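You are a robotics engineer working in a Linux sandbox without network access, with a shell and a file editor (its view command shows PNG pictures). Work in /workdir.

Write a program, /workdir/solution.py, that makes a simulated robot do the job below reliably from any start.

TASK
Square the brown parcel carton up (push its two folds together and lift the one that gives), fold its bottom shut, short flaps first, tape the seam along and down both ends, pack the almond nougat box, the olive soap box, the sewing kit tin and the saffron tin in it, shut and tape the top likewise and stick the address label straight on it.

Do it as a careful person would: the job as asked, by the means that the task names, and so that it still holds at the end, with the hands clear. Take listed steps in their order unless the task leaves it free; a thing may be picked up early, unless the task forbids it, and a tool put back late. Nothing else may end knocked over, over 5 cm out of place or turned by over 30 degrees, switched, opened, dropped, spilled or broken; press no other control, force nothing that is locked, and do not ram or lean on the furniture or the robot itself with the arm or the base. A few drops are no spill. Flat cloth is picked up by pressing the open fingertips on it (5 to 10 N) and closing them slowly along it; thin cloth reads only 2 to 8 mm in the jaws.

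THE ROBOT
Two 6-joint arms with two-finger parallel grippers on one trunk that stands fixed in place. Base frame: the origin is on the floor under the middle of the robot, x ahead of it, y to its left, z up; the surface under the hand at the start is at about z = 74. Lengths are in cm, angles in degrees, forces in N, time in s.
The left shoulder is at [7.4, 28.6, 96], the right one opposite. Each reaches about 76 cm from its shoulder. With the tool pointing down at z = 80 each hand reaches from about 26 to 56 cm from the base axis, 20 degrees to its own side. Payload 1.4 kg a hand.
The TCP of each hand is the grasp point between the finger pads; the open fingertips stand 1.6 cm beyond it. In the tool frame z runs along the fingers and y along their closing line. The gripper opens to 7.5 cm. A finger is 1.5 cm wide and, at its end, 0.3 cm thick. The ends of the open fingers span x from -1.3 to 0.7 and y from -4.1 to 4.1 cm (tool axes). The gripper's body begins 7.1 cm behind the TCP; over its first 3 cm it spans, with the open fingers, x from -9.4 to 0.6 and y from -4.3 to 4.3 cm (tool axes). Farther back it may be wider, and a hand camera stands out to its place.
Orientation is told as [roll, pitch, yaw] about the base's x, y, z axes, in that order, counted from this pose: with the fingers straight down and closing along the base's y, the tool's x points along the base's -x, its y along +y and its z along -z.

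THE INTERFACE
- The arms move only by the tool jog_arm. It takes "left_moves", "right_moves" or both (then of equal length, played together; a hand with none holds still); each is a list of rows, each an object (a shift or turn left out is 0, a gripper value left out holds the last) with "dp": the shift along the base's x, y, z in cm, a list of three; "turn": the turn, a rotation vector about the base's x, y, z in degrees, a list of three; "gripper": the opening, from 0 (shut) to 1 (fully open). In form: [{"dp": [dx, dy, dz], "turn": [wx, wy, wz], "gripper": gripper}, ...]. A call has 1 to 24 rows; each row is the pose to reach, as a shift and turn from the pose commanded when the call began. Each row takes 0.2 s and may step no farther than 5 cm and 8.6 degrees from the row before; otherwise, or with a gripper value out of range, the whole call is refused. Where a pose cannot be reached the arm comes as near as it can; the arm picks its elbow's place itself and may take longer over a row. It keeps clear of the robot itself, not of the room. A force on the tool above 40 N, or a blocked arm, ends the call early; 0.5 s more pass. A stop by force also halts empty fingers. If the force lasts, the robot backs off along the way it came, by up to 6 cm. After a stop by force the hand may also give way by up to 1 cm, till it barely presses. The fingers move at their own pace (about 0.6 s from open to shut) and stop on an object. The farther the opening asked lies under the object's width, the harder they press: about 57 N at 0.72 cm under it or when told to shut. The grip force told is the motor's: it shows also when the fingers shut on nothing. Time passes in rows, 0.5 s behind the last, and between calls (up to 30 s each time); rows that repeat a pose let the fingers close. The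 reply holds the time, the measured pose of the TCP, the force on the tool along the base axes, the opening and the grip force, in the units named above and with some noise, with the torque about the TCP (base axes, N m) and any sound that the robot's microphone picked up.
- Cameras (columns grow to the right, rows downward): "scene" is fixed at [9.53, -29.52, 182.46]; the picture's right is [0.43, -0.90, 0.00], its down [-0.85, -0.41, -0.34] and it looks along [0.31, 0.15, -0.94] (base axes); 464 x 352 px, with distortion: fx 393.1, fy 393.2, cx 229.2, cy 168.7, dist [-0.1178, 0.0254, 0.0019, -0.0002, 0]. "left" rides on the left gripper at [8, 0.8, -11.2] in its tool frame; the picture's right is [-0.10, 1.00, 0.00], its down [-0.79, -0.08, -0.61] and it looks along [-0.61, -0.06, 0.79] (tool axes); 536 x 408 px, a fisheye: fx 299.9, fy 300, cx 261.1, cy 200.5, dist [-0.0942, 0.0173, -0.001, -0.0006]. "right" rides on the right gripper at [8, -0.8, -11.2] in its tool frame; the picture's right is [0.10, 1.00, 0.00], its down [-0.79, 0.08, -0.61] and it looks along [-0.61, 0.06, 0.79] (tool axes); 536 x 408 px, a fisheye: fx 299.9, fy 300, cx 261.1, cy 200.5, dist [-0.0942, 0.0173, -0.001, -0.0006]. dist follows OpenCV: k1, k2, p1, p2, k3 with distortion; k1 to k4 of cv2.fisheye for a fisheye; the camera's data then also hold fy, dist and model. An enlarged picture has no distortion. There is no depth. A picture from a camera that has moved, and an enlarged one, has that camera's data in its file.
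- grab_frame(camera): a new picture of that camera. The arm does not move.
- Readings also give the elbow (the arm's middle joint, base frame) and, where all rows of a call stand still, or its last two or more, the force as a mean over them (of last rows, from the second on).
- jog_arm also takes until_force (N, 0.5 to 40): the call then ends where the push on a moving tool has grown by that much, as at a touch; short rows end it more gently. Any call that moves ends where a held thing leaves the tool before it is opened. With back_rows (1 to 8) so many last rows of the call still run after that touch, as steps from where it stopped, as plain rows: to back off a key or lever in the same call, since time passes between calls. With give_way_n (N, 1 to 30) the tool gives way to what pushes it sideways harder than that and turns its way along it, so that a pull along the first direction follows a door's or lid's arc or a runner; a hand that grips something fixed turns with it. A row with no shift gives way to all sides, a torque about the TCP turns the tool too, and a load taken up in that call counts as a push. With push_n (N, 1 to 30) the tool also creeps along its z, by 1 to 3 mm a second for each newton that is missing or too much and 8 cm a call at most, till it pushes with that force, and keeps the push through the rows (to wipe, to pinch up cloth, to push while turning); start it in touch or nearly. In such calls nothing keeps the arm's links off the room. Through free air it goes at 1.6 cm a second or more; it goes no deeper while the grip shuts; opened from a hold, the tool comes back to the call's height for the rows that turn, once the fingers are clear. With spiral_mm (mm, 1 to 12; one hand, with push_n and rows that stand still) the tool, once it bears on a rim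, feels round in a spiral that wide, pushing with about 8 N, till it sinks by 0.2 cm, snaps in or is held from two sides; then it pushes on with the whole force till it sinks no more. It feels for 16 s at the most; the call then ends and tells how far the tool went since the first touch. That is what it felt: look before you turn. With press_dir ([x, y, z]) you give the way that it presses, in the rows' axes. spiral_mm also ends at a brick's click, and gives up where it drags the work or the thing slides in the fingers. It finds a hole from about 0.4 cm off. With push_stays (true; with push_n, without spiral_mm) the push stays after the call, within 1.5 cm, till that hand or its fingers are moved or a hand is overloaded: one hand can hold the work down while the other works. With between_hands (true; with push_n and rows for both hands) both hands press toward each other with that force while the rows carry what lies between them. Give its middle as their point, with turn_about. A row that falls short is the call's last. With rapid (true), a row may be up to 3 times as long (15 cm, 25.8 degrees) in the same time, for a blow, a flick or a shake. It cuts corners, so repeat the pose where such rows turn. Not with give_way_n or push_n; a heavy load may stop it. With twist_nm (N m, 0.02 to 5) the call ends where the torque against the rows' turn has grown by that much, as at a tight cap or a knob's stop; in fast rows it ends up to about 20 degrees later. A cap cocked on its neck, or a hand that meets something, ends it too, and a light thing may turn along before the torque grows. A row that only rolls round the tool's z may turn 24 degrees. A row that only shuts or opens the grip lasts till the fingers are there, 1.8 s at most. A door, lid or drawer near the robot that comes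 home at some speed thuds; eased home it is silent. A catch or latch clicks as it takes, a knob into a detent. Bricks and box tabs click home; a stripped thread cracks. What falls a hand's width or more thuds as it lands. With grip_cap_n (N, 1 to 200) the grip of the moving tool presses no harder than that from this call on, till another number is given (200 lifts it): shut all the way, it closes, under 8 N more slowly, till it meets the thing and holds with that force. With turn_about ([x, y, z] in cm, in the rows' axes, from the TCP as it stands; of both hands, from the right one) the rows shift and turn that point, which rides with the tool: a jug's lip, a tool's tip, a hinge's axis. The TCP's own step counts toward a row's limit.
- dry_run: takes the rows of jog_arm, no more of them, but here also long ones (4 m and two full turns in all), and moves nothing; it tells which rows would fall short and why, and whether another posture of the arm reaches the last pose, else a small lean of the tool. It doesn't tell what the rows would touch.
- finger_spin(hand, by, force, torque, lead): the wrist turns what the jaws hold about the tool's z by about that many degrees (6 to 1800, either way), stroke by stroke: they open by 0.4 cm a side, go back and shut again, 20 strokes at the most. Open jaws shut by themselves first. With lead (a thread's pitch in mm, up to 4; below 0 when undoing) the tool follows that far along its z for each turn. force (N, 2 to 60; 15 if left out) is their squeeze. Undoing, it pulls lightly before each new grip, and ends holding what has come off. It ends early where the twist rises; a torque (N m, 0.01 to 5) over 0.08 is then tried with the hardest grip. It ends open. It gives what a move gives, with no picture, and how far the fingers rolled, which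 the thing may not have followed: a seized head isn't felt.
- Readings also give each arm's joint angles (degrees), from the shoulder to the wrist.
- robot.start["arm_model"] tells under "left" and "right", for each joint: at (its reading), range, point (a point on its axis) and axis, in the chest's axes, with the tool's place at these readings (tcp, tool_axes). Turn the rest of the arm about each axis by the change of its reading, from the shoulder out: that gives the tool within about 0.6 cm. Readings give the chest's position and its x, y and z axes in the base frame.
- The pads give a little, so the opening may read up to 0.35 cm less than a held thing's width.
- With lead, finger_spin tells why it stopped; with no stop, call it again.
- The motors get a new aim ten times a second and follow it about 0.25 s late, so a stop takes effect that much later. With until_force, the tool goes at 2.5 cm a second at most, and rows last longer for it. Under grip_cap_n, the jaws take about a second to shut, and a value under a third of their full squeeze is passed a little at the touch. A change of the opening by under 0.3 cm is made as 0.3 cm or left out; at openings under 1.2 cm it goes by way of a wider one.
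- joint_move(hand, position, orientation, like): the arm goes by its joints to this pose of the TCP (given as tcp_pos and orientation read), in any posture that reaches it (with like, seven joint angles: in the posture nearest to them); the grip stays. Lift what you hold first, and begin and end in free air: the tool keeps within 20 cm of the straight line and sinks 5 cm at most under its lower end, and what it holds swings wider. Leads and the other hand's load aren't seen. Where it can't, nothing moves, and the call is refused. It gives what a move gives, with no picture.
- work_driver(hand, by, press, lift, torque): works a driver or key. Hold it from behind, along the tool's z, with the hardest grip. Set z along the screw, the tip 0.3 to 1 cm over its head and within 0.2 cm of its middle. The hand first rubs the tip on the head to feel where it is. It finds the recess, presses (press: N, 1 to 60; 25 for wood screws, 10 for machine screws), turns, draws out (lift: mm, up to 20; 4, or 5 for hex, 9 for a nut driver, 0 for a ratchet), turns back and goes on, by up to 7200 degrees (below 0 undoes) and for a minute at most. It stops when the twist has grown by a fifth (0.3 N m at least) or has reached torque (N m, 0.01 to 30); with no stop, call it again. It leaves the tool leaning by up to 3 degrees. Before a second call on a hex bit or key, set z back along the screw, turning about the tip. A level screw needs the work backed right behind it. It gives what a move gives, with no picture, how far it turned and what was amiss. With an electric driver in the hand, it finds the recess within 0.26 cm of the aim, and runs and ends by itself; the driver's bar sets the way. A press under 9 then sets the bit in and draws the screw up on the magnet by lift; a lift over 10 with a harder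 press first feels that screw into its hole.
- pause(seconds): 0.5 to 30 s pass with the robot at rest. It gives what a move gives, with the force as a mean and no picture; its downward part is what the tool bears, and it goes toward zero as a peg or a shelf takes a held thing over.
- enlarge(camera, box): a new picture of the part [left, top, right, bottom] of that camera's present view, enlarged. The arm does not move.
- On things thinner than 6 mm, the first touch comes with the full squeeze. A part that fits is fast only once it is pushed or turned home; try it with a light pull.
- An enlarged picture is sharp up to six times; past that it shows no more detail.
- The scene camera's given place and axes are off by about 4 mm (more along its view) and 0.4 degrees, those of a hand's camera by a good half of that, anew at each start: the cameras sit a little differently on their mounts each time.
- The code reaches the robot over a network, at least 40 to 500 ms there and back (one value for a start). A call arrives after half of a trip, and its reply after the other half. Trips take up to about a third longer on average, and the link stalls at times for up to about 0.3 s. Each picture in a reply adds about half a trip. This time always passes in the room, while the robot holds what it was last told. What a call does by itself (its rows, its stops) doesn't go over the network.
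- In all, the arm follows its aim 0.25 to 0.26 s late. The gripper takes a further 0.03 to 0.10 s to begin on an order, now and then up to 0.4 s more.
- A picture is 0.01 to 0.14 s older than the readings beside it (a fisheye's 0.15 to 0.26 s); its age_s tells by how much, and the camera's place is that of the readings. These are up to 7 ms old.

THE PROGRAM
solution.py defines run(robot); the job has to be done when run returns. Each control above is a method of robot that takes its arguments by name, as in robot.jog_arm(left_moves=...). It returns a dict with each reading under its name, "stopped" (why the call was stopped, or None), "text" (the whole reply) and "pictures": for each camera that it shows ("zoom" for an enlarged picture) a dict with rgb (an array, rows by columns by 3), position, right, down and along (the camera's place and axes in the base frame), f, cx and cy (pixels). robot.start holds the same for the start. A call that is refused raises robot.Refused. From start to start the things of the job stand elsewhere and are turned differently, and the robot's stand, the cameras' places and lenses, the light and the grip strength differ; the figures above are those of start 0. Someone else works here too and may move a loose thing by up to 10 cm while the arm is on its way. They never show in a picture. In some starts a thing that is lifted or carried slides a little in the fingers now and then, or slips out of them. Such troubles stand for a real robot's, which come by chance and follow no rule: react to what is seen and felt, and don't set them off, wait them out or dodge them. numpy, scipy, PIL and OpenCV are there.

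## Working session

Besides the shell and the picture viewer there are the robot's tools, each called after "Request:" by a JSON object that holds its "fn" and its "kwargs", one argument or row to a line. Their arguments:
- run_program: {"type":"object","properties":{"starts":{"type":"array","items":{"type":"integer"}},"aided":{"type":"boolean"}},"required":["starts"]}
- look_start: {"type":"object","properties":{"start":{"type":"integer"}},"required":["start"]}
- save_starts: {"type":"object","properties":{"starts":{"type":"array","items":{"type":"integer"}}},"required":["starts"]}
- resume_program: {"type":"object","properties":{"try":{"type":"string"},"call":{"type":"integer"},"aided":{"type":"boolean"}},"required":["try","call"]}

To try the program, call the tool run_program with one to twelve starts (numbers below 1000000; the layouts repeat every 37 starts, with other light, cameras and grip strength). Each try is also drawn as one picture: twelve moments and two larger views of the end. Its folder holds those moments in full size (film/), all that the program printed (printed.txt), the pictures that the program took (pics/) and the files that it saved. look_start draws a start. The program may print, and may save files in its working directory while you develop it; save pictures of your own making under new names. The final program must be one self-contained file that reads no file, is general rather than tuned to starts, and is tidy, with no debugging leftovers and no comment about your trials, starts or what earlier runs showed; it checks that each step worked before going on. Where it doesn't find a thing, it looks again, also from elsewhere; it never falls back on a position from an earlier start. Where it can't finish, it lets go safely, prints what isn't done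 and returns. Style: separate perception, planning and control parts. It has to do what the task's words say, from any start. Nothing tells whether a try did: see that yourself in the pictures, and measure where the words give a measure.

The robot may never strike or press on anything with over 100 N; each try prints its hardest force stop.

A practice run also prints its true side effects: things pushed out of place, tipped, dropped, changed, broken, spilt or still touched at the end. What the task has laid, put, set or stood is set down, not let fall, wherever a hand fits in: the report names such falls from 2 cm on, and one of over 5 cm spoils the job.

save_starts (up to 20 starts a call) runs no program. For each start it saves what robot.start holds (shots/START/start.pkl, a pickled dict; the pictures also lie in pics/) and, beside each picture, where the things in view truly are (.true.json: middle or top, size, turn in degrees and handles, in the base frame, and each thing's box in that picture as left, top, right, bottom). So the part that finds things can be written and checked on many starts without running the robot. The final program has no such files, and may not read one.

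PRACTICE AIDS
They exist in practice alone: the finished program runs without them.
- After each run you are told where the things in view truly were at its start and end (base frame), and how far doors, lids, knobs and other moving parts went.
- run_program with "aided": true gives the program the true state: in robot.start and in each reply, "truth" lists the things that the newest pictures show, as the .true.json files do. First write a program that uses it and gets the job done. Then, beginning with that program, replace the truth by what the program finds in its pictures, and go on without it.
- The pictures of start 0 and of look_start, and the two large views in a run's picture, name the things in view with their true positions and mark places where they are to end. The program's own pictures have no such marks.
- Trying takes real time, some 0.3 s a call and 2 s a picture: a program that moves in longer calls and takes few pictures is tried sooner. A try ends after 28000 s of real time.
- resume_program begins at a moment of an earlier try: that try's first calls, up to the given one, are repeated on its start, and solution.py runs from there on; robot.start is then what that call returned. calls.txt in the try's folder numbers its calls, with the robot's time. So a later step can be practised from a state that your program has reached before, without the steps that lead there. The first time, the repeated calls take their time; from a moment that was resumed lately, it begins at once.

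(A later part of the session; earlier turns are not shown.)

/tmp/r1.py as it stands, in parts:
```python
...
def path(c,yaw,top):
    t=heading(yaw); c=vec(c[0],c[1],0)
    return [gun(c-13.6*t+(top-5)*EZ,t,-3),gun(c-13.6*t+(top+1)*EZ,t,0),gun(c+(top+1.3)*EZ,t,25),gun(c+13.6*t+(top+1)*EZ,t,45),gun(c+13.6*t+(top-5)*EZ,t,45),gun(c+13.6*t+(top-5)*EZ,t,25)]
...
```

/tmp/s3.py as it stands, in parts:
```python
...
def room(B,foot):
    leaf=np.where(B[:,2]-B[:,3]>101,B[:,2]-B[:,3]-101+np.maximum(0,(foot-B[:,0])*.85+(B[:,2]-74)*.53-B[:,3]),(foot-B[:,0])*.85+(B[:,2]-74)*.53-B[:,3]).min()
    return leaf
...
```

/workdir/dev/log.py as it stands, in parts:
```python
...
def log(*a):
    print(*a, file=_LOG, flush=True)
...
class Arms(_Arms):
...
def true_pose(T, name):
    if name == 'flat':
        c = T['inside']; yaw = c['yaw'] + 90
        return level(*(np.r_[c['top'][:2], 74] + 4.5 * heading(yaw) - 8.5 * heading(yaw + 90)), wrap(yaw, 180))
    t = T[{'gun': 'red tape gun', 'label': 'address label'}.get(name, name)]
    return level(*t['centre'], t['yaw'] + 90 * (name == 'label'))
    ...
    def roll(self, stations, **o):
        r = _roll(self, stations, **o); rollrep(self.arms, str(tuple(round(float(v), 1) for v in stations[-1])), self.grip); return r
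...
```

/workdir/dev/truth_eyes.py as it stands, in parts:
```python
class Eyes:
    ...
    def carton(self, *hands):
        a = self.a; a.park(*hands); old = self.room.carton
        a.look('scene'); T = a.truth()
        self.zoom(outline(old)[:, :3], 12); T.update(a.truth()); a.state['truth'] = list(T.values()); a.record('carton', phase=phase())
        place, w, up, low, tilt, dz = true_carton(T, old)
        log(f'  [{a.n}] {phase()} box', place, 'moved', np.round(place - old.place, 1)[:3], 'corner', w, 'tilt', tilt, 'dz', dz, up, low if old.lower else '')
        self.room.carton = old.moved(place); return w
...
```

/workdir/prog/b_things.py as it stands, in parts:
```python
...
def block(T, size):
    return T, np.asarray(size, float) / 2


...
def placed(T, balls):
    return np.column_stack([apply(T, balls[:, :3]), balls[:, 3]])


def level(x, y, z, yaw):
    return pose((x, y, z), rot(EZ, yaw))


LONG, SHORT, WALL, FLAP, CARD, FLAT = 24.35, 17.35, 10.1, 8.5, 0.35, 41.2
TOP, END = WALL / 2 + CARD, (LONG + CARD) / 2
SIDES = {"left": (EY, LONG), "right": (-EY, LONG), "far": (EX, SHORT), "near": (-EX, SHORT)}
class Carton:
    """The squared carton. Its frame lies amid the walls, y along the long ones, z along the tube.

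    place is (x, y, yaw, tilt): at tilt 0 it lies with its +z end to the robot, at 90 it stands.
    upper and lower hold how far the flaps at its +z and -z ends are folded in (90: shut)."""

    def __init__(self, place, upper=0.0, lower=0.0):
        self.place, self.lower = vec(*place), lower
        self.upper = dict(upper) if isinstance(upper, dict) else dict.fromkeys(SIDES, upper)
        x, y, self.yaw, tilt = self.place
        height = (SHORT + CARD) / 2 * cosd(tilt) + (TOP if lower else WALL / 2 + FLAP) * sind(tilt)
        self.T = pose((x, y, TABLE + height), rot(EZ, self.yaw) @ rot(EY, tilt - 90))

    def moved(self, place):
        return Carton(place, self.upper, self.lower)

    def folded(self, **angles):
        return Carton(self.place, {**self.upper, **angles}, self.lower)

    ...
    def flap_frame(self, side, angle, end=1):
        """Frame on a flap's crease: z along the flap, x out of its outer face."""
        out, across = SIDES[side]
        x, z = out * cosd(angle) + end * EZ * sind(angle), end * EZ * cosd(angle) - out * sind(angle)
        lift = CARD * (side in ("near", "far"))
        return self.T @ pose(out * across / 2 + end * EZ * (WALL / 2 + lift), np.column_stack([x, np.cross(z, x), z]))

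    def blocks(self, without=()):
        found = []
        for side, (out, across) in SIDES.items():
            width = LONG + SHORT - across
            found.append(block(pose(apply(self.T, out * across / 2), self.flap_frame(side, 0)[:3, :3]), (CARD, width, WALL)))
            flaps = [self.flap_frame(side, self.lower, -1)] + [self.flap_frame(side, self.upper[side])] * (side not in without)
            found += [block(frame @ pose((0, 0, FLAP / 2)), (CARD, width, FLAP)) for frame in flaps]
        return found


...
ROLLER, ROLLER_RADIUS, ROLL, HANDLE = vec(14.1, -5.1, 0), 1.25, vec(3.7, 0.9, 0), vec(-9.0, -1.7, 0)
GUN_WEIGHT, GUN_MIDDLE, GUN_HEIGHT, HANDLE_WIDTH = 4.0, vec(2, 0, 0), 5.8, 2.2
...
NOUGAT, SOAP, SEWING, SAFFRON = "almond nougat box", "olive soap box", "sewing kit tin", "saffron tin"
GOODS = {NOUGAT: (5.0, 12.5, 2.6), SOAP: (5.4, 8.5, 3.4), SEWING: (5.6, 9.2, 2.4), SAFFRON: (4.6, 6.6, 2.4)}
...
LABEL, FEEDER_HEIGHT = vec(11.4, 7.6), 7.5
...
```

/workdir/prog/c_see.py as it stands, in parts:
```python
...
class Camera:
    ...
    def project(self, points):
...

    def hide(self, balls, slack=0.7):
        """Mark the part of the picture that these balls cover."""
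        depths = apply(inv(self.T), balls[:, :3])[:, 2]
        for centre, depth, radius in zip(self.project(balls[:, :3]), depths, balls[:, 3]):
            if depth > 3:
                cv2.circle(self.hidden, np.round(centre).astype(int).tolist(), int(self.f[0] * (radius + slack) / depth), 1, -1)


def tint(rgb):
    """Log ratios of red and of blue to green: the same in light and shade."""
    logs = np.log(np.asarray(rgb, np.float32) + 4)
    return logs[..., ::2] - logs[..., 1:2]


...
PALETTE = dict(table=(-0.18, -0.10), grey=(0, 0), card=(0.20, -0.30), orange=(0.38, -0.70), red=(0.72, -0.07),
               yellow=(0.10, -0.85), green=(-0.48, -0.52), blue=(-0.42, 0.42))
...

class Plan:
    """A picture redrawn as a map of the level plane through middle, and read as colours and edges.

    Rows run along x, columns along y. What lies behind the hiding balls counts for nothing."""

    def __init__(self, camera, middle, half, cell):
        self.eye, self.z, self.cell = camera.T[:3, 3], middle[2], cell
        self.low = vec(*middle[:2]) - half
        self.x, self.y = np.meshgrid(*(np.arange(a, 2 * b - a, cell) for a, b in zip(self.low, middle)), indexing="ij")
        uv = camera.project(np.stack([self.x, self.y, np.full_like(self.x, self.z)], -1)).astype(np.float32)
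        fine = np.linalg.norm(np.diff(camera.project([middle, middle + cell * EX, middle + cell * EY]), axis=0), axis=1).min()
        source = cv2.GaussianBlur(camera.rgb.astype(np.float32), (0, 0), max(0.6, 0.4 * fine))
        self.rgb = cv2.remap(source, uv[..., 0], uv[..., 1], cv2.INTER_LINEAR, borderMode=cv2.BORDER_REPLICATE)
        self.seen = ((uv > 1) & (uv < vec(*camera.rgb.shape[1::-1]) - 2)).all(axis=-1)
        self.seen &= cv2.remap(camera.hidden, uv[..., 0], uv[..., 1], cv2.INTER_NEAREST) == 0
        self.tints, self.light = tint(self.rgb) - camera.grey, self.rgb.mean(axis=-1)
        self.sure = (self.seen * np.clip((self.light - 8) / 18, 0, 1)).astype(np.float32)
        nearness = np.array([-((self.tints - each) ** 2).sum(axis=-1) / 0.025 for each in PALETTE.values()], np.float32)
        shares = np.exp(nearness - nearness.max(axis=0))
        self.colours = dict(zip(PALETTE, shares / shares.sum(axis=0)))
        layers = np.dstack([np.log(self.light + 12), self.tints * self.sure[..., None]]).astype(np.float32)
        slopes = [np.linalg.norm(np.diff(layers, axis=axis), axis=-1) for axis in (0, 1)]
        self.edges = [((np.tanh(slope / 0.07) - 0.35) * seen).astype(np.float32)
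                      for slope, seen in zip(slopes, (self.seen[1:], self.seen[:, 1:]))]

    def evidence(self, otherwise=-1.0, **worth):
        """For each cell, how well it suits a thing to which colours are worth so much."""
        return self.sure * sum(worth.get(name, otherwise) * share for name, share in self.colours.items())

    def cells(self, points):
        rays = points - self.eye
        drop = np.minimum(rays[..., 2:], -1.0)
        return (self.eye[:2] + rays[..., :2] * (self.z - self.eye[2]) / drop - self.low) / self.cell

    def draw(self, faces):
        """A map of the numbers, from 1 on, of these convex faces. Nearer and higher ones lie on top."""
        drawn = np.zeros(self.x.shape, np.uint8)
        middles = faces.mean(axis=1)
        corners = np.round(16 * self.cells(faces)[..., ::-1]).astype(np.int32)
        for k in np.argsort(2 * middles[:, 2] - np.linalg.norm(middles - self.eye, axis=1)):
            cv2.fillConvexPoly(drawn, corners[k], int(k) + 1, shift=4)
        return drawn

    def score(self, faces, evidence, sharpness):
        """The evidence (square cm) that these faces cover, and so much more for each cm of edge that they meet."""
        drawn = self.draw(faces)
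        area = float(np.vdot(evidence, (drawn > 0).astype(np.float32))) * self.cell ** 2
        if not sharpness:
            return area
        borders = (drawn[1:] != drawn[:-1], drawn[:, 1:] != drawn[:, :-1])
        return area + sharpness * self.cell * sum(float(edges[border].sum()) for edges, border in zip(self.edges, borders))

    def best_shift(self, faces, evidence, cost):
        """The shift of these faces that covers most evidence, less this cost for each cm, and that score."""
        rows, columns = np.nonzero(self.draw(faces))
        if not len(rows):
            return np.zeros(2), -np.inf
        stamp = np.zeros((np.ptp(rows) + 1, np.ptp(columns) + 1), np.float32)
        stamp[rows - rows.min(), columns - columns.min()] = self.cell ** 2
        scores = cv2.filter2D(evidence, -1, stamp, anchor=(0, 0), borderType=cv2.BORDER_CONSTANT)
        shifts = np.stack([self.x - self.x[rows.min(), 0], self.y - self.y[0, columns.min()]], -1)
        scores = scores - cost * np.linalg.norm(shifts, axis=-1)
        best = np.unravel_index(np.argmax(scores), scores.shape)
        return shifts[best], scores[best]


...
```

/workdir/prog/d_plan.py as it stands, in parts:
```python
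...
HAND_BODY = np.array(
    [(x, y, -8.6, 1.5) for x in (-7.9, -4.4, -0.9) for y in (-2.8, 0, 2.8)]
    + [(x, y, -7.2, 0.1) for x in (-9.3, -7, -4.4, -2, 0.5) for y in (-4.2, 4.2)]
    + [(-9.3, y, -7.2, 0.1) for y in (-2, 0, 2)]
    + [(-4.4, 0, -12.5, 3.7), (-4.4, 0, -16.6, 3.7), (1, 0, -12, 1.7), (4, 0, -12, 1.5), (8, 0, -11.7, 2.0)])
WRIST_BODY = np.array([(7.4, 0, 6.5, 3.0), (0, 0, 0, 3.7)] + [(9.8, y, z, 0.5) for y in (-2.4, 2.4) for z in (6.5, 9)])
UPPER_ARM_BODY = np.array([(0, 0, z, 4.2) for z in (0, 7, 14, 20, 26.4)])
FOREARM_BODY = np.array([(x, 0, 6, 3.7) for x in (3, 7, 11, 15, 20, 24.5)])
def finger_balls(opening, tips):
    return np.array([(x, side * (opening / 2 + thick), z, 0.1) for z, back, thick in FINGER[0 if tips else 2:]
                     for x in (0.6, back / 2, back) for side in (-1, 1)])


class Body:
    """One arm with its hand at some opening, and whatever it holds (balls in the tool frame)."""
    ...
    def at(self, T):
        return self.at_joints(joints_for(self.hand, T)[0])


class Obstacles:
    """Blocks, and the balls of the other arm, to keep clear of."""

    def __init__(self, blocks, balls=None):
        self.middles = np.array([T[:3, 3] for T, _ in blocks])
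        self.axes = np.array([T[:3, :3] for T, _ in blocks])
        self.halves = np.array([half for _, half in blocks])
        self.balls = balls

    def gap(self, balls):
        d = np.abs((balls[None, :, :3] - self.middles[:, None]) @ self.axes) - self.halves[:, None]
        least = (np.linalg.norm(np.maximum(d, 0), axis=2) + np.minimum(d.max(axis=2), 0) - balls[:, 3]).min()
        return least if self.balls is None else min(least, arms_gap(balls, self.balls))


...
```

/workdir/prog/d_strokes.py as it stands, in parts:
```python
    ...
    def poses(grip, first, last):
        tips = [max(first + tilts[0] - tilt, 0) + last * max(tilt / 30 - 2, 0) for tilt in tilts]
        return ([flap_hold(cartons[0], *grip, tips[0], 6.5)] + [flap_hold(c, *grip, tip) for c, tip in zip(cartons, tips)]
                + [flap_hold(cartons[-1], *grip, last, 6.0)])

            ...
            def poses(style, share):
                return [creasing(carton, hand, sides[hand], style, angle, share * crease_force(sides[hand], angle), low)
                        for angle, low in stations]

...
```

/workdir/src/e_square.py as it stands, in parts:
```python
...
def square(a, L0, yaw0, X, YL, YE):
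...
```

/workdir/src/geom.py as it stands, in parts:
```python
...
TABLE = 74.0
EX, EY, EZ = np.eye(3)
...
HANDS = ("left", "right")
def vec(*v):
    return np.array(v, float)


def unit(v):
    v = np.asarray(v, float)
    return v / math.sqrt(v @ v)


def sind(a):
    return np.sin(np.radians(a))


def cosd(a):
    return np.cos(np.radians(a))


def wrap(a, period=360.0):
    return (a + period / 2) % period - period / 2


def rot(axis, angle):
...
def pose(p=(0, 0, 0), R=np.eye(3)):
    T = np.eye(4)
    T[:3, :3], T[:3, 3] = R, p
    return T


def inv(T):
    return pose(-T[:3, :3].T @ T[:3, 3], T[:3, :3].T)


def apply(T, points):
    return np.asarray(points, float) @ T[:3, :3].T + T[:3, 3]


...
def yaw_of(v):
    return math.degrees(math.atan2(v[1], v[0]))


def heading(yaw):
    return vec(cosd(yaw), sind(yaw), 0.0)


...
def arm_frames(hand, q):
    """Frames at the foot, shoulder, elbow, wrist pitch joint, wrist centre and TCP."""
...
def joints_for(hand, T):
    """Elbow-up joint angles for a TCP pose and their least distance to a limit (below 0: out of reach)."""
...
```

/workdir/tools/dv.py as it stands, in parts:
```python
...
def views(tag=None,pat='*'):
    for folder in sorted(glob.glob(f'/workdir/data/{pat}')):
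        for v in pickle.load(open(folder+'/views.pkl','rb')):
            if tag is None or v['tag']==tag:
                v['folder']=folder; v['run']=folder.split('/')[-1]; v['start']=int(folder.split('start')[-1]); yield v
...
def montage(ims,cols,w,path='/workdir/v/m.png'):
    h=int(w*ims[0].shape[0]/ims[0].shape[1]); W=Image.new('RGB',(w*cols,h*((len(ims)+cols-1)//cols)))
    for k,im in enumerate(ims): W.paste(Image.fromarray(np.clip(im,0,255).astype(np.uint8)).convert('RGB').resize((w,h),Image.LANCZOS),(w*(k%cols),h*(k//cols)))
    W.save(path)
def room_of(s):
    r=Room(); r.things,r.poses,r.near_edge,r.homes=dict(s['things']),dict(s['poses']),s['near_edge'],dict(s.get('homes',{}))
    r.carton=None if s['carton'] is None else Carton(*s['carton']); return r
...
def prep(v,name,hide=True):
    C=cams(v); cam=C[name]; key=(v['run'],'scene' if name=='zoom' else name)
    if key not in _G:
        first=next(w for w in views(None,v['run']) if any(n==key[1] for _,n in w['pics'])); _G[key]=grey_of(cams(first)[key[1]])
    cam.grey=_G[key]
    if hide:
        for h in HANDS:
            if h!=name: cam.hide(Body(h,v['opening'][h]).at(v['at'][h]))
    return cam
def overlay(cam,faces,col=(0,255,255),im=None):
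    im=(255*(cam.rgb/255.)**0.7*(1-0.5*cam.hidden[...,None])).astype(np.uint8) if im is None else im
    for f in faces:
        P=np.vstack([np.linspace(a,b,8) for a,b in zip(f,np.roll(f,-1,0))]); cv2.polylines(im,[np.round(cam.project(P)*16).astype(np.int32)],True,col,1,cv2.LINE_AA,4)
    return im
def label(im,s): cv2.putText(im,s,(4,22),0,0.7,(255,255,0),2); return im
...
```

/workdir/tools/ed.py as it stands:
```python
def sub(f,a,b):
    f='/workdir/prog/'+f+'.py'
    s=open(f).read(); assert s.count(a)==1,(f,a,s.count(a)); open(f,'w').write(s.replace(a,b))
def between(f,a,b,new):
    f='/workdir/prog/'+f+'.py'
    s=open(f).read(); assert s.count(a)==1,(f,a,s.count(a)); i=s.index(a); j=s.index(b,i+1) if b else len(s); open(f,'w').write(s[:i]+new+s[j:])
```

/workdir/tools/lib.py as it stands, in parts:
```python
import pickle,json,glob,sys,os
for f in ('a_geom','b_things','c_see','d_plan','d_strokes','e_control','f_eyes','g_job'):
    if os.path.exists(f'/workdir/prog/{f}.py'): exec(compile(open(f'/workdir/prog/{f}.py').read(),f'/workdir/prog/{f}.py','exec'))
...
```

View /workdir/v/m.png

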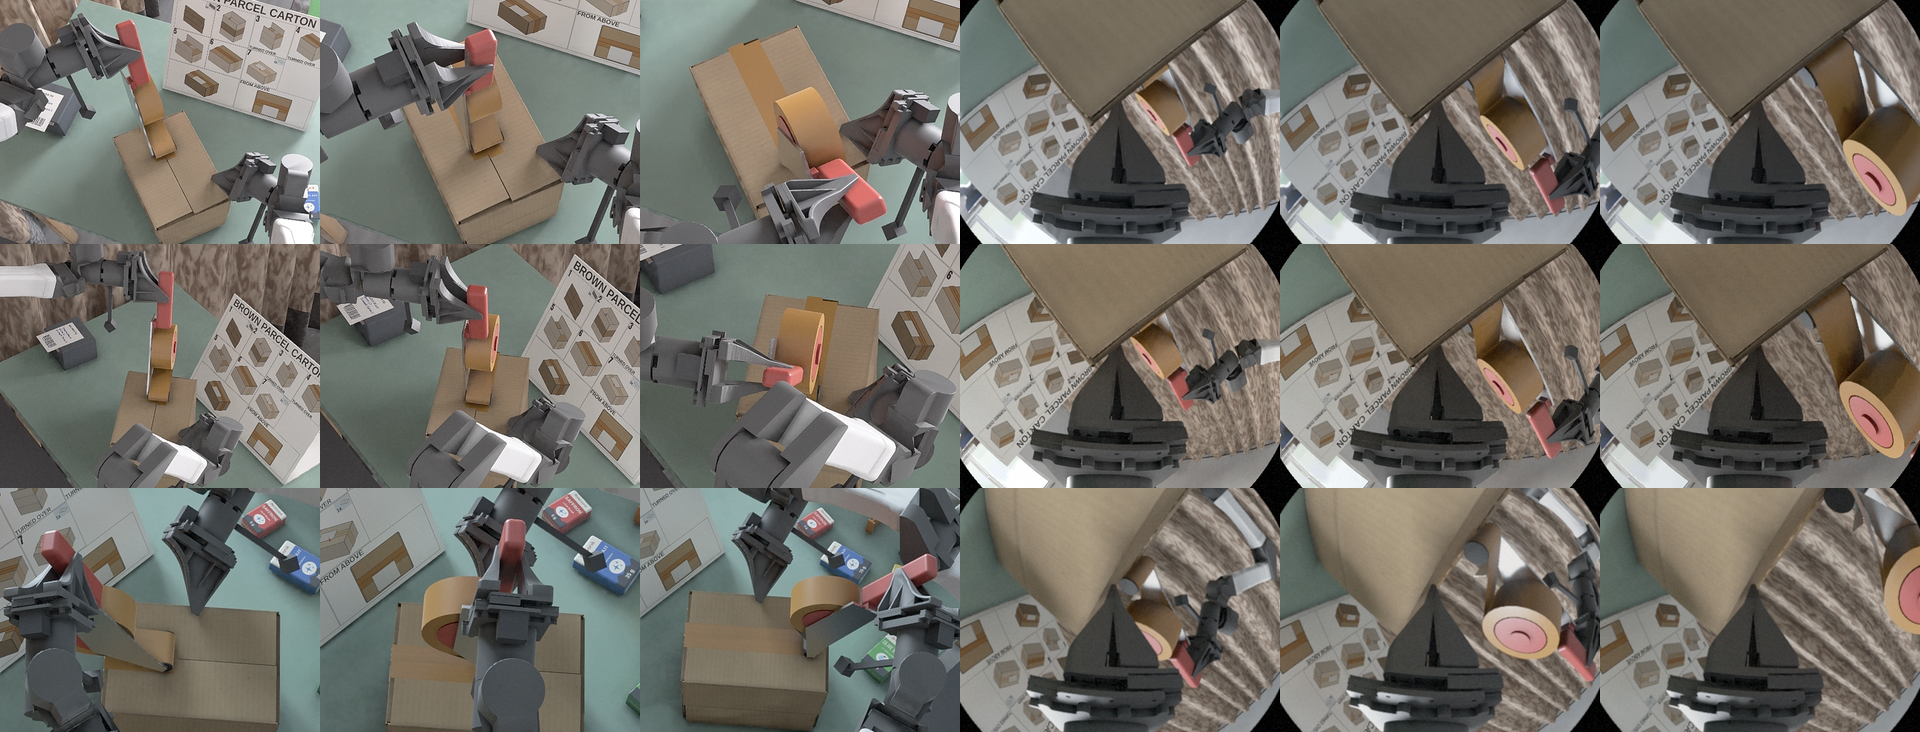

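```bash
cd /workdir; export OMP_NUM_THREADS=1 OPENBLAS_NUM_THREADS=1; python3 - <<'E'
import sys; sys.path.insert(0,'tools')
from ed import *
between('c_see','    def hide(self','def tint(','''    def hide(self, limbs):
        """Mark the part of the picture that these limbs, each a set of balls, cover."""
        for balls in limbs:
            points = (balls[:, None, :3] + (balls[:, 3, None, None] + 0.4) * AROUND).reshape(-1, 3)
            local = apply(inv(self.T), points)
            ahead = points[local[:, 2] > 0.2 * np.linalg.norm(local, axis=1)]
            if len(ahead) > 2:
                cv2.fillConvexPoly(self.hidden, cv2.convexHull(np.round(self.project(ahead)).astype(np.int32)), 1)


AROUND = np.array([unit(way) for way in itertools.product((-1, 0, 1), repeat=3) if any(way)])


''')
between('c_see','class Plan:',None,'''class Plan:
    """A picture redrawn as a map of a plane, and read as colours and edges. Hidden parts count for nothing.

    The map reaches so far to each side of the frame's origin; its rows run along x, its columns along y."""

    def __init__(self, camera, frame, half, cell):
        self.into, self.cell, self.low = inv(frame), cell, -np.broadcast_to(half, 2)
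        self.eye = camera.T[:3, 3]
        grid = np.meshgrid(*(np.arange(low, -low, cell) for low in self.low), [0], indexing="ij")
        self.points = apply(frame, np.concatenate(grid, -1))
        uv = camera.project(self.points).astype(np.float32)
        pixels = np.linalg.norm(np.diff(camera.project(apply(frame, cell * np.array([EX, 0 * EX, EY]))), axis=0), axis=1).min()
        source = cv2.GaussianBlur(camera.rgb.astype(np.float32), (0, 0), np.clip(0.4 * pixels, 0.6, 3))
        rgb = cv2.remap(source, uv, None, cv2.INTER_LINEAR, borderMode=cv2.BORDER_REPLICATE)
        self.seen = cv2.remap(1 - camera.hidden, uv, None, cv2.INTER_NEAREST) > 0
        self.light, tints = rgb.mean(axis=-1), tint(rgb) - camera.grey
        self.sure = (self.seen * np.clip((self.light - 8) / 18, 0, 1)).astype(np.float32)
        nearness = np.array([-((tints - each) ** 2).sum(axis=-1) / 0.025 for each in PALETTE.values()], np.float32)
        shares = np.exp(nearness - nearness.max(axis=0))
        self.colours = dict(zip(PALETTE, shares / shares.sum(axis=0)))
        layers = np.dstack([np.log(self.light + 12), tints * self.sure[..., None]])
        self.edges = [((np.tanh(np.linalg.norm(np.diff(layers, axis=axis), axis=-1) / 0.07) - 0.35) * seen).astype(np.float32)
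                      for axis, seen in enumerate((self.seen[1:], self.seen[:, 1:]))]

    def evidence(self, **worth):
        """For each cell, how well it suits a thing to which colours are worth so much; others are worth -1."""
        return self.sure * sum(worth.get(name, -1.0) * share for name, share in self.colours.items())

    def cells(self, points):
        eye = apply(self.into, self.eye)
        rays = apply(self.into, points) - eye
        return (eye[:2] + rays[..., :2] / np.maximum(-rays[..., 2:] / eye[2], 0.05) - self.low) / self.cell

    def draw(self, parts):
        """A map of the numbers, from 1 on, of these convex parts. Nearer and higher ones lie on top."""
        drawn, middles = np.zeros(self.light.shape, np.uint8), parts.mean(axis=1)
        corners = np.round(16 * self.cells(parts)[..., ::-1]).astype(np.int32)
        for k in np.argsort(self.into[2, 2] * middles[:, 2] - np.linalg.norm(middles - self.eye, axis=1)):
            cv2.fillConvexPoly(drawn, cv2.convexHull(corners[k]), int(k) + 1, shift=4)
        return drawn

    def score(self, parts, evidence, sharpness):
        """The evidence (square cm) that these parts cover, and so much more for each cm of edge that they meet."""
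        drawn = self.draw(parts)
        area = sum(float(np.vdot(each, (drawn == k + 1 if len(evidence) > 1 else drawn > 0).astype(np.float32)))
                   for k, each in enumerate(evidence)) * self.cell ** 2
        borders = (drawn[1:] != drawn[:-1], drawn[:, 1:] != drawn[:, :-1]) if sharpness else ()
        return area + sharpness * self.cell * sum(float(edges[border].sum()) for edges, border in zip(self.edges, borders))

    def best_shift(self, parts, evidence, cost):
        """The shift of these parts that best sets evidence off from its surroundings, at this cost a cm, and its score."""
        inside, rim = (self.draw(parts) > 0).astype(np.uint8), max(2, round(1.2 / self.cell))
        around = cv2.dilate(inside, np.ones((3, 3)), iterations=rim)
        left, top, width, height = cv2.boundingRect(around)
        if not width:
            return np.zeros(2), -np.inf
        stamp = (1.6 * inside - 0.6 * around)[top:top + height, left:left + width] * self.cell ** 2
        scores = cv2.filter2D(evidence, -1, stamp, anchor=(width // 2, height // 2), borderType=cv2.BORDER_CONSTANT)
        shifts = (self.points - self.points[top + height // 2, left + width // 2])[..., :2]
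        scores = scores - cost * np.linalg.norm(shifts, axis=-1)
        best = np.unravel_index(np.argmax(scores), scores.shape)
        return shifts[best], scores[best]

    def match(self, parts, evidence):
        """How much of these parts is in sight, and how well that much stands out (1: fully)."""
        inside = (self.draw(parts) > 0).astype(np.uint8)
        rim = cv2.dilate(inside, np.ones((3, 3)), iterations=round(1.2 / self.cell)) - inside
        inner, outer = (np.vdot(evidence, mask) / max(np.vdot(self.sure, mask), 1) for mask in (inside, rim))
        return np.vdot(self.sure, inside) / max(inside.sum(), 1), (inner - outer) / 2


def climb(score, values, steps, rounds):
    """The values near these that score best. The steps, tried singly and in pairs, are halved in each round."""
    values, best = vec(*values), score(vec(*values))
    single = [move for move in np.diag(vec(*steps)) if move.any()]
    pairs = [a + sign * b for a, b in itertools.combinations(single[:4], 2) for sign in (1, -1)]
    for scale in 0.5 ** np.arange(rounds):
        for sweep in range(8):
            before = best
            for move, sign in itertools.product(single + pairs, (scale, -scale)):
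                while (trial := score(values + sign * move)) > best:
                    values, best = values + sign * move, trial
            if best == before:
                break
    return values


def locate(plan, shape, values, turns, evidence, cost):
    """The values (x, y, yaw, ...) anywhere on a level map at which a shape stands out best."""
    found = []
    for turn in turns:
        turned = values + np.eye(len(values))[2] * turn
        shift, score = plan.best_shift(shape(turned), evidence, cost)
        turned[:2] += shift
        found.append((score - cost * abs(turn) / 8, turned))
    return max(found, key=lambda each: each[0])[1]


def plan_around(camera, parts, z, cell, spare=3.0):
    """A level map at height z that just holds these parts."""
    points = camera.T[:3, 3] + (rays := parts.reshape(-1, 3) - camera.T[:3, 3]) * (z - camera.T[2, 3]) / np.minimum(rays[:, 2:], -1)
    low, high = points[:, :2].min(axis=0), points[:, :2].max(axis=0)
    return Plan(camera, pose((*(low + high) / 2, z)), np.minimum((high - low) / 2 + spare, 45), cell)


# --------------------------------------------------------------------------------------
# Things on the table
# --------------------------------------------------------------------------------------

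CORNERS = np.array([(-1.0, -1), (-1, 1), (1, 1), (1, -1)])


def rectangle(width, length, z=0.0):
    return np.column_stack([CORNERS * (width / 2, length / 2), np.full(4, z)])


def box_faces(width, length, height):
    top, bottom = rectangle(width, length, height / 2), rectangle(width, length, -height / 2)
    return np.array([top] + [(top[k - 1], top[k], bottom[k], bottom[k - 1]) for k in range(4)])


def prism(outline, low, high):
    return np.resize([(x, y, z) for x, y, *_ in outline for z in (low, high)], (48, 3))


def disc(middle, radius):
    return [middle + radius * heading(angle) for angle in range(0, 360, 15)]


GUN_PARTS = np.array([prism(HANDLE + rectangle(12.8, HANDLE_WIDTH), -1.5, 1.5), prism(disc(ROLL, 5.4), -2.4, 2.4)])
CARD_COLOURS = dict(card=1.0, orange=0.0, yellow=0.0, grey=-0.6)

# Each thing's parts, the height of its middle, what the colours are worth to it, and how far it may be turned
LOOKS = {"flat": (rectangle(WALL + 2 * FLAP, FLAT, 0.6)[None], 0.0, CARD_COLOURS, 48),
         "gun": (GUN_PARTS, GUN_HEIGHT / 2, dict(red=1.5, orange=1.0, yellow=0.0, card=-0.5), 36),
         "label": (rectangle(*LABEL)[None], FEEDER_HEIGHT, dict(grey=1.0, blue=0.0), 48),
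         **{name: (box_faces(*GOODS[name]), GOODS[name][2] / 2, {"grey": 0.3, colour: 1.0}, 90)
            for name, colour in ((NOUGAT, "yellow"), (SOAP, "green"), (SEWING, "blue"), (SAFFRON, "red"))}}


def thing_evidence(plan, name):
    """The label is white on a dark feeder, and the goods are printed in bright colours."""
    evidence = plan.evidence(**LOOKS[name][2])
    if name in ("flat", "gun"):
        return evidence
    bare = plan.seen & (plan.colours["table"] > 0.7)
    bright = np.log((plan.light + 1) / (np.percentile(plan.light[bare], 35) if bare.sum() > 30 else 80))
    if name == "label":
        return plan.seen * np.minimum(evidence + 1 - plan.sure, np.clip(4 * bright, -1, 1)).astype(np.float32)
    return (evidence * np.where(evidence > 0, np.clip(2.5 * bright + 1.6, 0, 1), 1)).astype(np.float32)


def seek_thing(camera, name, near, reach, cost=0.0):
    """The likeliest pose of a thing within this reach (along x, along y) of a pose."""
    parts, height, _, turned = LOOKS[name]
    plan = Plan(camera, pose((*near[:2, 3], TABLE + max(height, 0.6))), vec(*reach) + np.abs(parts).max(), 0.6 if name == "flat" else 0.3)
    yaw = yaw_of(near[:3, 0])
    turns = [turn for turn in range(-90, 91, 6) if name in GOODS or abs(yaw + turn) <= turned]
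    x, y, yaw = locate(plan, lambda v: apply(level(*v[:2], TABLE + height, v[2]), parts), vec(*near[:2, 3], yaw), turns,
                       thing_evidence(plan, name), cost)
    return level(x, y, TABLE + height, yaw)


def fit_thing(camera, name, near):
    """The exact pose of a thing that lies near this one, the share of it in sight, and how well that stands out."""
    parts, z = LOOKS[name][0], near[2, 3]

    def shape(values):
        return apply(level(*values[:2], z, values[2]), parts)

    plan = plan_around(camera, apply(near, parts), z + parts[..., 2].max(), 0.16 if name in ("flat", "gun") else 0.08)
    evidence = thing_evidence(plan, name)
    x, y, yaw = values = climb(lambda v: plan.score(shape(v), [evidence], 0.25), (*near[:2, 3], yaw_of(near[:3, 0])), (0.6, 0.6, 3), 4)
    return level(x, y, z, yaw), *plan.match(shape(values), evidence)


def best_step(profile):
    """The index from which on a profile sums up to most."""
    return int(np.argmax(np.cumsum(profile[::-1])[::-1]))


def find_bounds(camera, beside):
    """The table's near edge (x), and the foot (x) and left end (y) of the leaflet that stands right of this y."""
    plan = Plan(camera, pose((52, -20, TABLE)), (36, 75), 0.3)
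    (x, y), bare = (plan.points[:, 0, 0], plan.points[0, :, 1]), plan.evidence(table=1.0, card=0.0, red=0, orange=0)
    near = x[best_step(bare[x < 42][:, y < beside].sum(axis=1) + 2)]
    behind = x > near + 28
    foot = x[behind][::-1][best_step(plan.evidence(table=1.0, card=1.0, blue=1.0, red=1.0, green=1.0, yellow=1.0)
                                     [behind][::-1][:, (y > beside - 42) & (y < beside - 22)].sum(axis=1))]
    board = Plan(camera, pose((foot, beside - 12, TABLE), rot(EY, -58)) @ pose((4, 0, 0)), (3, 22), 0.3)
    end = board.points[0, best_step(board.evidence(table=1.0).sum(axis=0)), 1]
    return near, foot, end


# --------------------------------------------------------------------------------------
# The carton
# --------------------------------------------------------------------------------------

def carton_faces(values, tilt, lower):
    """Walls and flaps for the values (x, y, yaw, the tube's skew, the angles of the four upper flaps)."""
    faces = []
    for (out, across), angle in zip(SIDES.values(), values[4:]):
        crease = out * across / 2 + np.outer((-1, 1), (-out[1], out[0], 0)) * (LONG + SHORT - across) / 2
        top, bottom = (crease + end * (WALL / 2 + CARD * abs(out[0])) * EZ for end in (1, -1))
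        tip, foot = top + FLAP * (EZ * cosd(angle) - out * sind(angle)), bottom - FLAP * (EZ * cosd(lower) + out * sind(lower))
        faces += [(*top, *tip), (*top, *bottom), (*bottom, *foot)] if lower else [(*top, *tip), (*top, *foot)]
    shear = np.array([(cosd(values[3]), -sind(values[3]), 0), (0, 1, 0), (0, 0, 1)])
    return apply(Carton((*values[:3], tilt), 0, lower).T, np.array(faces) @ shear)


def find_carton(camera, carton, loose=()):
    """The carton as this camera shows it, the share of it in sight, and how well that stands out.

    The loose flaps may stand at any angle, the others near the angles that they are thought to have."""
    tilt, z = carton.place[3], carton.T[2, 3]
    expected = vec(*carton.place[:3], 0, *carton.upper.values())
    costs = vec(0, 0, 0, 0.4, *(0.02 if side in loose else 0.3 for side in SIDES))

    def shape(values):
        return carton_faces(values, tilt, carton.lower)

    def scoring(plan, sharpness):
        evidence = [plan.evidence(**CARD_COLOURS)]
        return lambda values: plan.score(shape(values), evidence, sharpness) - costs @ np.abs(values - expected)

    plan = Plan(camera, pose(carton.T[:3, 3]), 45, 0.8)
    values = locate(plan, shape, expected, range(-84, 85, 7), plan.evidence(**CARD_COLOURS), 3.0)
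    skewing = 0.0 if carton.lower else 2.0
    values = climb(scoring(plan, 0), values, (1, 1, 3, 2 * skewing, 0, 0, 0, 0), 2)
    plan = plan_around(camera, shape(values), z, 0.2, 5)
    score = scoring(plan, 0.7)
    values = climb(score, values, (0.5, 0.5, 1.5, skewing, 6, 6, 6, 6), 2)
    for k in (4 + list(SIDES).index(side) for side in loose):
        values = max((np.r_[values[:k], angle, values[k + 1:]] for angle in (values[k], *range(-8, 111, 4))), key=score)
    values = climb(score, values, (0.4, 0.4, 1.2, skewing, 4, 4, 4, 4), 3)
    found = Carton((*values[:3], tilt), dict(zip(SIDES, np.round(values[4:]).astype(int))), carton.lower, values[3])
    return found, *plan.match(shape(values), plan.evidence(**CARD_COLOURS))
''')
sub('b_things','''    upper and lower hold how far the flaps at its +z and -z ends are folded in (90: shut)."""

    def __init__(self, place, upper=0.0, lower=0.0):
        self.place, self.lower = vec(*place), lower
''','''    upper and lower hold how far the flaps at its +z and -z ends are folded in (90: shut),
    skew by how much the tube falls short of square."""

    def __init__(self, place, upper=0.0, lower=0.0, skew=0.0):
        self.place, self.lower, self.skew = vec(*place), lower, skew
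''')
sub('b_things','return Carton(place, self.upper, self.lower)','return Carton(place, self.upper, self.lower, self.skew)')
sub('b_things','return Carton(self.place, {**self.upper, **angles}, self.lower)','return Carton(self.place, {**self.upper, **angles}, self.lower, self.skew)')
sub('b_things','''        lift = CARD * (side in ("near", "far"))
        return self.T @ pose(out * across / 2 + end * EZ * (WALL / 2 + lift), np.column_stack([x, np.cross(z, x), z]))
''','''        axes, shear = np.column_stack([x, np.cross(z, x), z]), rot(EZ, -self.skew)
        if side in ("near", "far"):
            return self.T @ pose(shear @ out * across / 2 + end * EZ * TOP, axes)
        return self.T @ pose(out * across / 2 + end * EZ * WALL / 2, shear @ axes)
''')
sub('b_things','''            found.append(block(pose(apply(self.T, out * across / 2), self.flap_frame(side, 0)[:3, :3]), (CARD, width, WALL)))
''','''            found.append(block(self.flap_frame(side, 0) @ pose((0, 0, -WALL / 2)), (CARD, width, WALL)))
''')
sub('d_plan','''class Obstacles:''','''def limbs(hand, T, opening):
    """The parts of an arm, each as balls whose hull covers it in a picture."""
    _, shoulder, elbow, pitch, _, _ = arm_frames(hand, joints_for(hand, T)[0])
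    fingers = finger_balls(opening, True)
    return ([placed(T, part) for part in (fingers[::2], fingers[1::2], HAND_BODY[:-4], HAND_BODY[-5:-3], HAND_BODY[-3:])]
            + [placed(pitch, WRIST_BODY), placed(elbow, FOREARM_BODY), placed(shoulder, UPPER_ARM_BODY)])


TRUNK = [np.array([(x, y, 84, 0) for x in (-10, 15.5) for y in (-48, 48)]), np.array([(-8, 0, 86, 4), (-8, 0, 150, 4)])]


class Obstacles:''')
E
python3 - <<'E'
s=open('/workdir/tools/dv.py').read()
s=s.replace("""        for h in HANDS:
            if h!=name: cam.hide(Body(h,v['opening'][h]).at(v['at'][h]))
""","""        for h in HANDS: cam.hide(limbs(h,v['at'][h],v['opening'][h])[:3 if h==name else 9])
        cam.hide(TRUNK)
""").replace("""        P=np.vstack([np.linspace(a,b,8) for a,b in zip(f,np.roll(f,-1,0))]); cv2.polylines(im,[np.round(cam.project(P)*16).astype(np.int32)],True,col,1,cv2.LINE_AA,4)""",
"""        P=np.vstack([np.linspace(a,b,8) for a,b in zip(f,np.roll(f,-1,0))]); cv2.polylines(im,[cv2.convexHull(np.round(cam.project(P)*16).astype(np.int32))],True,col,1,cv2.LINE_AA,4)""")
open('/workdir/tools/dv.py','w').write(s)
E
cat > /tmp/a.py <<'E'
exec(open('/workdir/tools/dv.py').read())
ims=[]; R={}
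for v in views():
    if v['tag'] not in('flat','close'): continue
    name=v.get('name','flat'); cam=prep(v,v['hand']); room=room_of(v['room'])
    try: true=true_pose(v['truth'],name)
    except KeyError: continue
    near=room.poses[name]
    T,vis,q=fit_thing(cam,name,seek_thing(cam,name,near,(12,12),1.0 if name in('flat',) else 0.3))
    e=np.r_[(T-true)[:2,3],wrap(yaw_of(T[:3,0])-yaw_of(true[:3,0]),180)]
    R.setdefault(name+v['hand'][0]*(name=='flat'),[]).append('%d:%.1f,%.1f,%.0f v%.1f q%.1f'%(v['start'],*e,vis,q))
    if np.hypot(*e[:2])>1.3 or q<0.55 or len(ims)<3: ims.append(label(overlay(cam,apply(T,LOOKS[name][0])),f"{v['start']} {v['n']} {q:.2f}"))
for k,r in R.items(): print(k,' | '.join(r))
montage(ims[:24],6,310)
E
time python3 /tmp/a.py
```

```text
Traceback (most recent call last):
  File "/tmp/a.py", line 9, in <module>
    T,vis,q=fit_thing(cam,name,seek_thing(cam,name,near,(12,12),1.0 if name in('flat',) else 0.3))
                               ~~~~~~~~~~^^^^^^^^^^^^^^^^^^^^^^^^^^^^^^^^^^^^^^^^^^^^^^^^^^^^^^^^
  File "/workdir/prog/c_see.py", line 253, in seek_thing
    x, y, yaw = locate(plan, lambda v: apply(level(*v[:2], TABLE + height, v[2]), parts), vec(*near[:2, 3], yaw), turns,
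                ~~~~~~^^^^^^^^^^^^^^^^^^^^^^^^^^^^^^^^^^^^^^^^^^^^^^^^^^^^^^^^^^^^^^^^^^^^^^^^^^^^^^^^^^^^^^^^^^^^^^^^^^
  File "/workdir/prog/c_see.py", line 190, in locate
    return max(found, key=lambda each: each[0])[1]
           ~~~^^^^^^^^^^^^^^^^^^^^^^^^^^^^^^^^^
ValueError: max() iterable argument is empty

real	0m2.451s
user	0m2.050s
sys	0m0.241s
```

```bash
cd /workdir; export OMP_NUM_THREADS=1 OPENBLAS_NUM_THREADS=1; sed -i 's/    near=room.poses\[name\]/    near=room.poses[name]\n    if name not in GOODS and abs(yaw_of(near[:3,0]))>48: print("odd",v["start"],v["n"],name,yaw_of(near[:3,0])); continue/' /tmp/a.py; time python3 /tmp/a.py
```

```text
odd 2 359 gun 177.0
flatl 2:-0.5,0.1,2 v0.6 q0.9 | 22:1.2,-1.0,4 v0.7 q0.8 | 31:-1.1,0.4,0 v0.6 q0.9 | 33:-2.9,0.4,1 v0.6 q0.9 | 35:1.5,-0.6,4 v0.7 q0.9 | 36:-1.0,-0.5,-4 v0.6 q0.9 | 41:3.2,-2.3,7 v0.7 q0.8 | 41:3.2,-9.2,-18 v1.0 q0.0 | 41:7.9,-1.8,18 v0.8 q0.3 | 41:6.9,-3.2,56 v0.9 q0.2 | 41:7.2,-1.2,22 v0.8 q0.3 | 41:8.0,-3.4,18 v0.8 q0.3 | 41:7.4,-1.5,16 v0.8 q0.4 | 41:7.3,-3.6,16 v0.8 q0.3 | 44:3.9,-0.3,7 v0.7 q0.6 | 47:3.2,-0.5,3 v0.7 q0.6 | 53:0.5,-0.2,-1 v0.6 q0.9 | 54:2.9,-0.2,7 v0.7 q0.6 | 9:1.6,-0.2,5 v0.7 q0.8
flatr 2:0.3,0.1,5 v0.7 q0.7 | 22:4.4,1.0,-6 v0.8 q0.5 | 31:-4.1,1.2,6 v0.6 q0.9 | 33:1.5,0.6,-3 v0.8 q0.7 | 35:-0.5,-0.0,3 v0.7 q0.9 | 36:2.1,1.4,3 v0.7 q0.8 | 41:-0.4,0.0,2 v0.6 q0.9 | 41:3.3,-0.7,3 v0.8 q0.7 | 41:3.8,-0.6,-23 v0.8 q0.4 | 41:0.4,0.7,-1 v0.9 q0.6 | 41:4.0,-0.5,-26 v0.8 q0.5 | 41:0.8,1.0,1 v0.9 q0.6 | 41:2.4,-0.5,-20 v0.8 q0.5 | 41:1.6,1.0,4 v0.9 q0.6 | 44:2.2,0.7,0 v0.8 q0.6 | 47:2.6,0.8,-1 v0.8 q0.5 | 53:-1.4,0.4,5 v0.6 q0.9 | 54:1.1,-0.1,7 v0.7 q0.8 | 9:2.1,-0.2,4 v0.7 q0.8
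gun 2:-2.4,0.9,7 v0.7 q0.7 | 2:33.1,9.0,6 v0.0 q0.5 | 22:-2.2,-0.8,2 v0.7 q0.9 | 31:0.5,1.1,4 v0.6 q0.8 | 33:-5.0,0.5,4 v0.6 q0.8 | 35:0.0,1.8,9 v0.6 q0.8 | 35:-1.3,1.5,9 v0.6 q0.8 | 36:1.2,-0.5,-2 v0.6 q0.6 | 44:0.3,1.4,9 v0.6 q0.7 | 44:0.2,1.2,8 v0.6 q0.8 | 47:0.7,0.6,3 v0.6 q0.8 | 47:-0.4,0.5,3 v0.7 q0.8 | 53:0.7,-0.0,-1 v0.6 q0.9 | 54:0.5,-0.2,2 v0.7 q0.9 | 9:0.3,0.4,4 v0.6 q0.9 | 9:0.0,0.4,4 v0.7 q0.9
almond nougat box 2:-0.2,-0.6,1 v1.0 q0.4 | 22:0.1,-1.4,-4 v1.0 q0.5 | 35:-0.1,-0.1,0 v1.0 q0.5 | 44:0.2,0.0,0 v0.7 q0.5 | 44:0.3,-0.4,-0 v1.0 q0.4 | 47:0.1,0.0,-2 v1.0 q0.3 | 53:-3.8,-0.6,2 v0.8 q0.4 | 9:0.5,-2.0,0 v1.0 q0.4
olive soap box 2:-0.1,-0.2,1 v1.0 q0.5 | 35:-0.1,-0.4,1 v1.0 q0.4 | 44:0.2,0.2,0 v1.0 q0.5 | 47:0.0,0.4,-3 v1.0 q0.5 | 9:0.6,-2.6,0 v1.0 q0.5
sewing kit tin 2:0.4,-0.6,2 v1.0 q0.5 | 35:0.1,-0.5,-2 v1.0 q0.4 | 44:0.1,0.1,-1 v1.0 q0.5 | 47:0.1,0.1,-3 v1.0 q0.5 | 9:1.6,-1.0,-2 v0.7 q0.5 | 9:1.1,-0.9,-1 v1.0 q0.5
saffron tin 2:-0.1,-0.3,-2 v1.0 q0.5 | 35:-0.6,0.1,0 v1.0 q0.5 | 44:0.3,-0.3,0 v1.0 q0.5 | 47:0.2,-0.1,-0 v1.0 q0.5 | 9:3.5,-1.5,0 v1.0 q0.2
label 35:0.4,0.5,3 v1.0 q0.3 | 44:0.4,0.6,5 v1.0 q0.3 | 9:0.2,-0.4,3 v1.0 q0.3
real	0m11.634s
user	0m11.280s
sys	0m0.328s
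```

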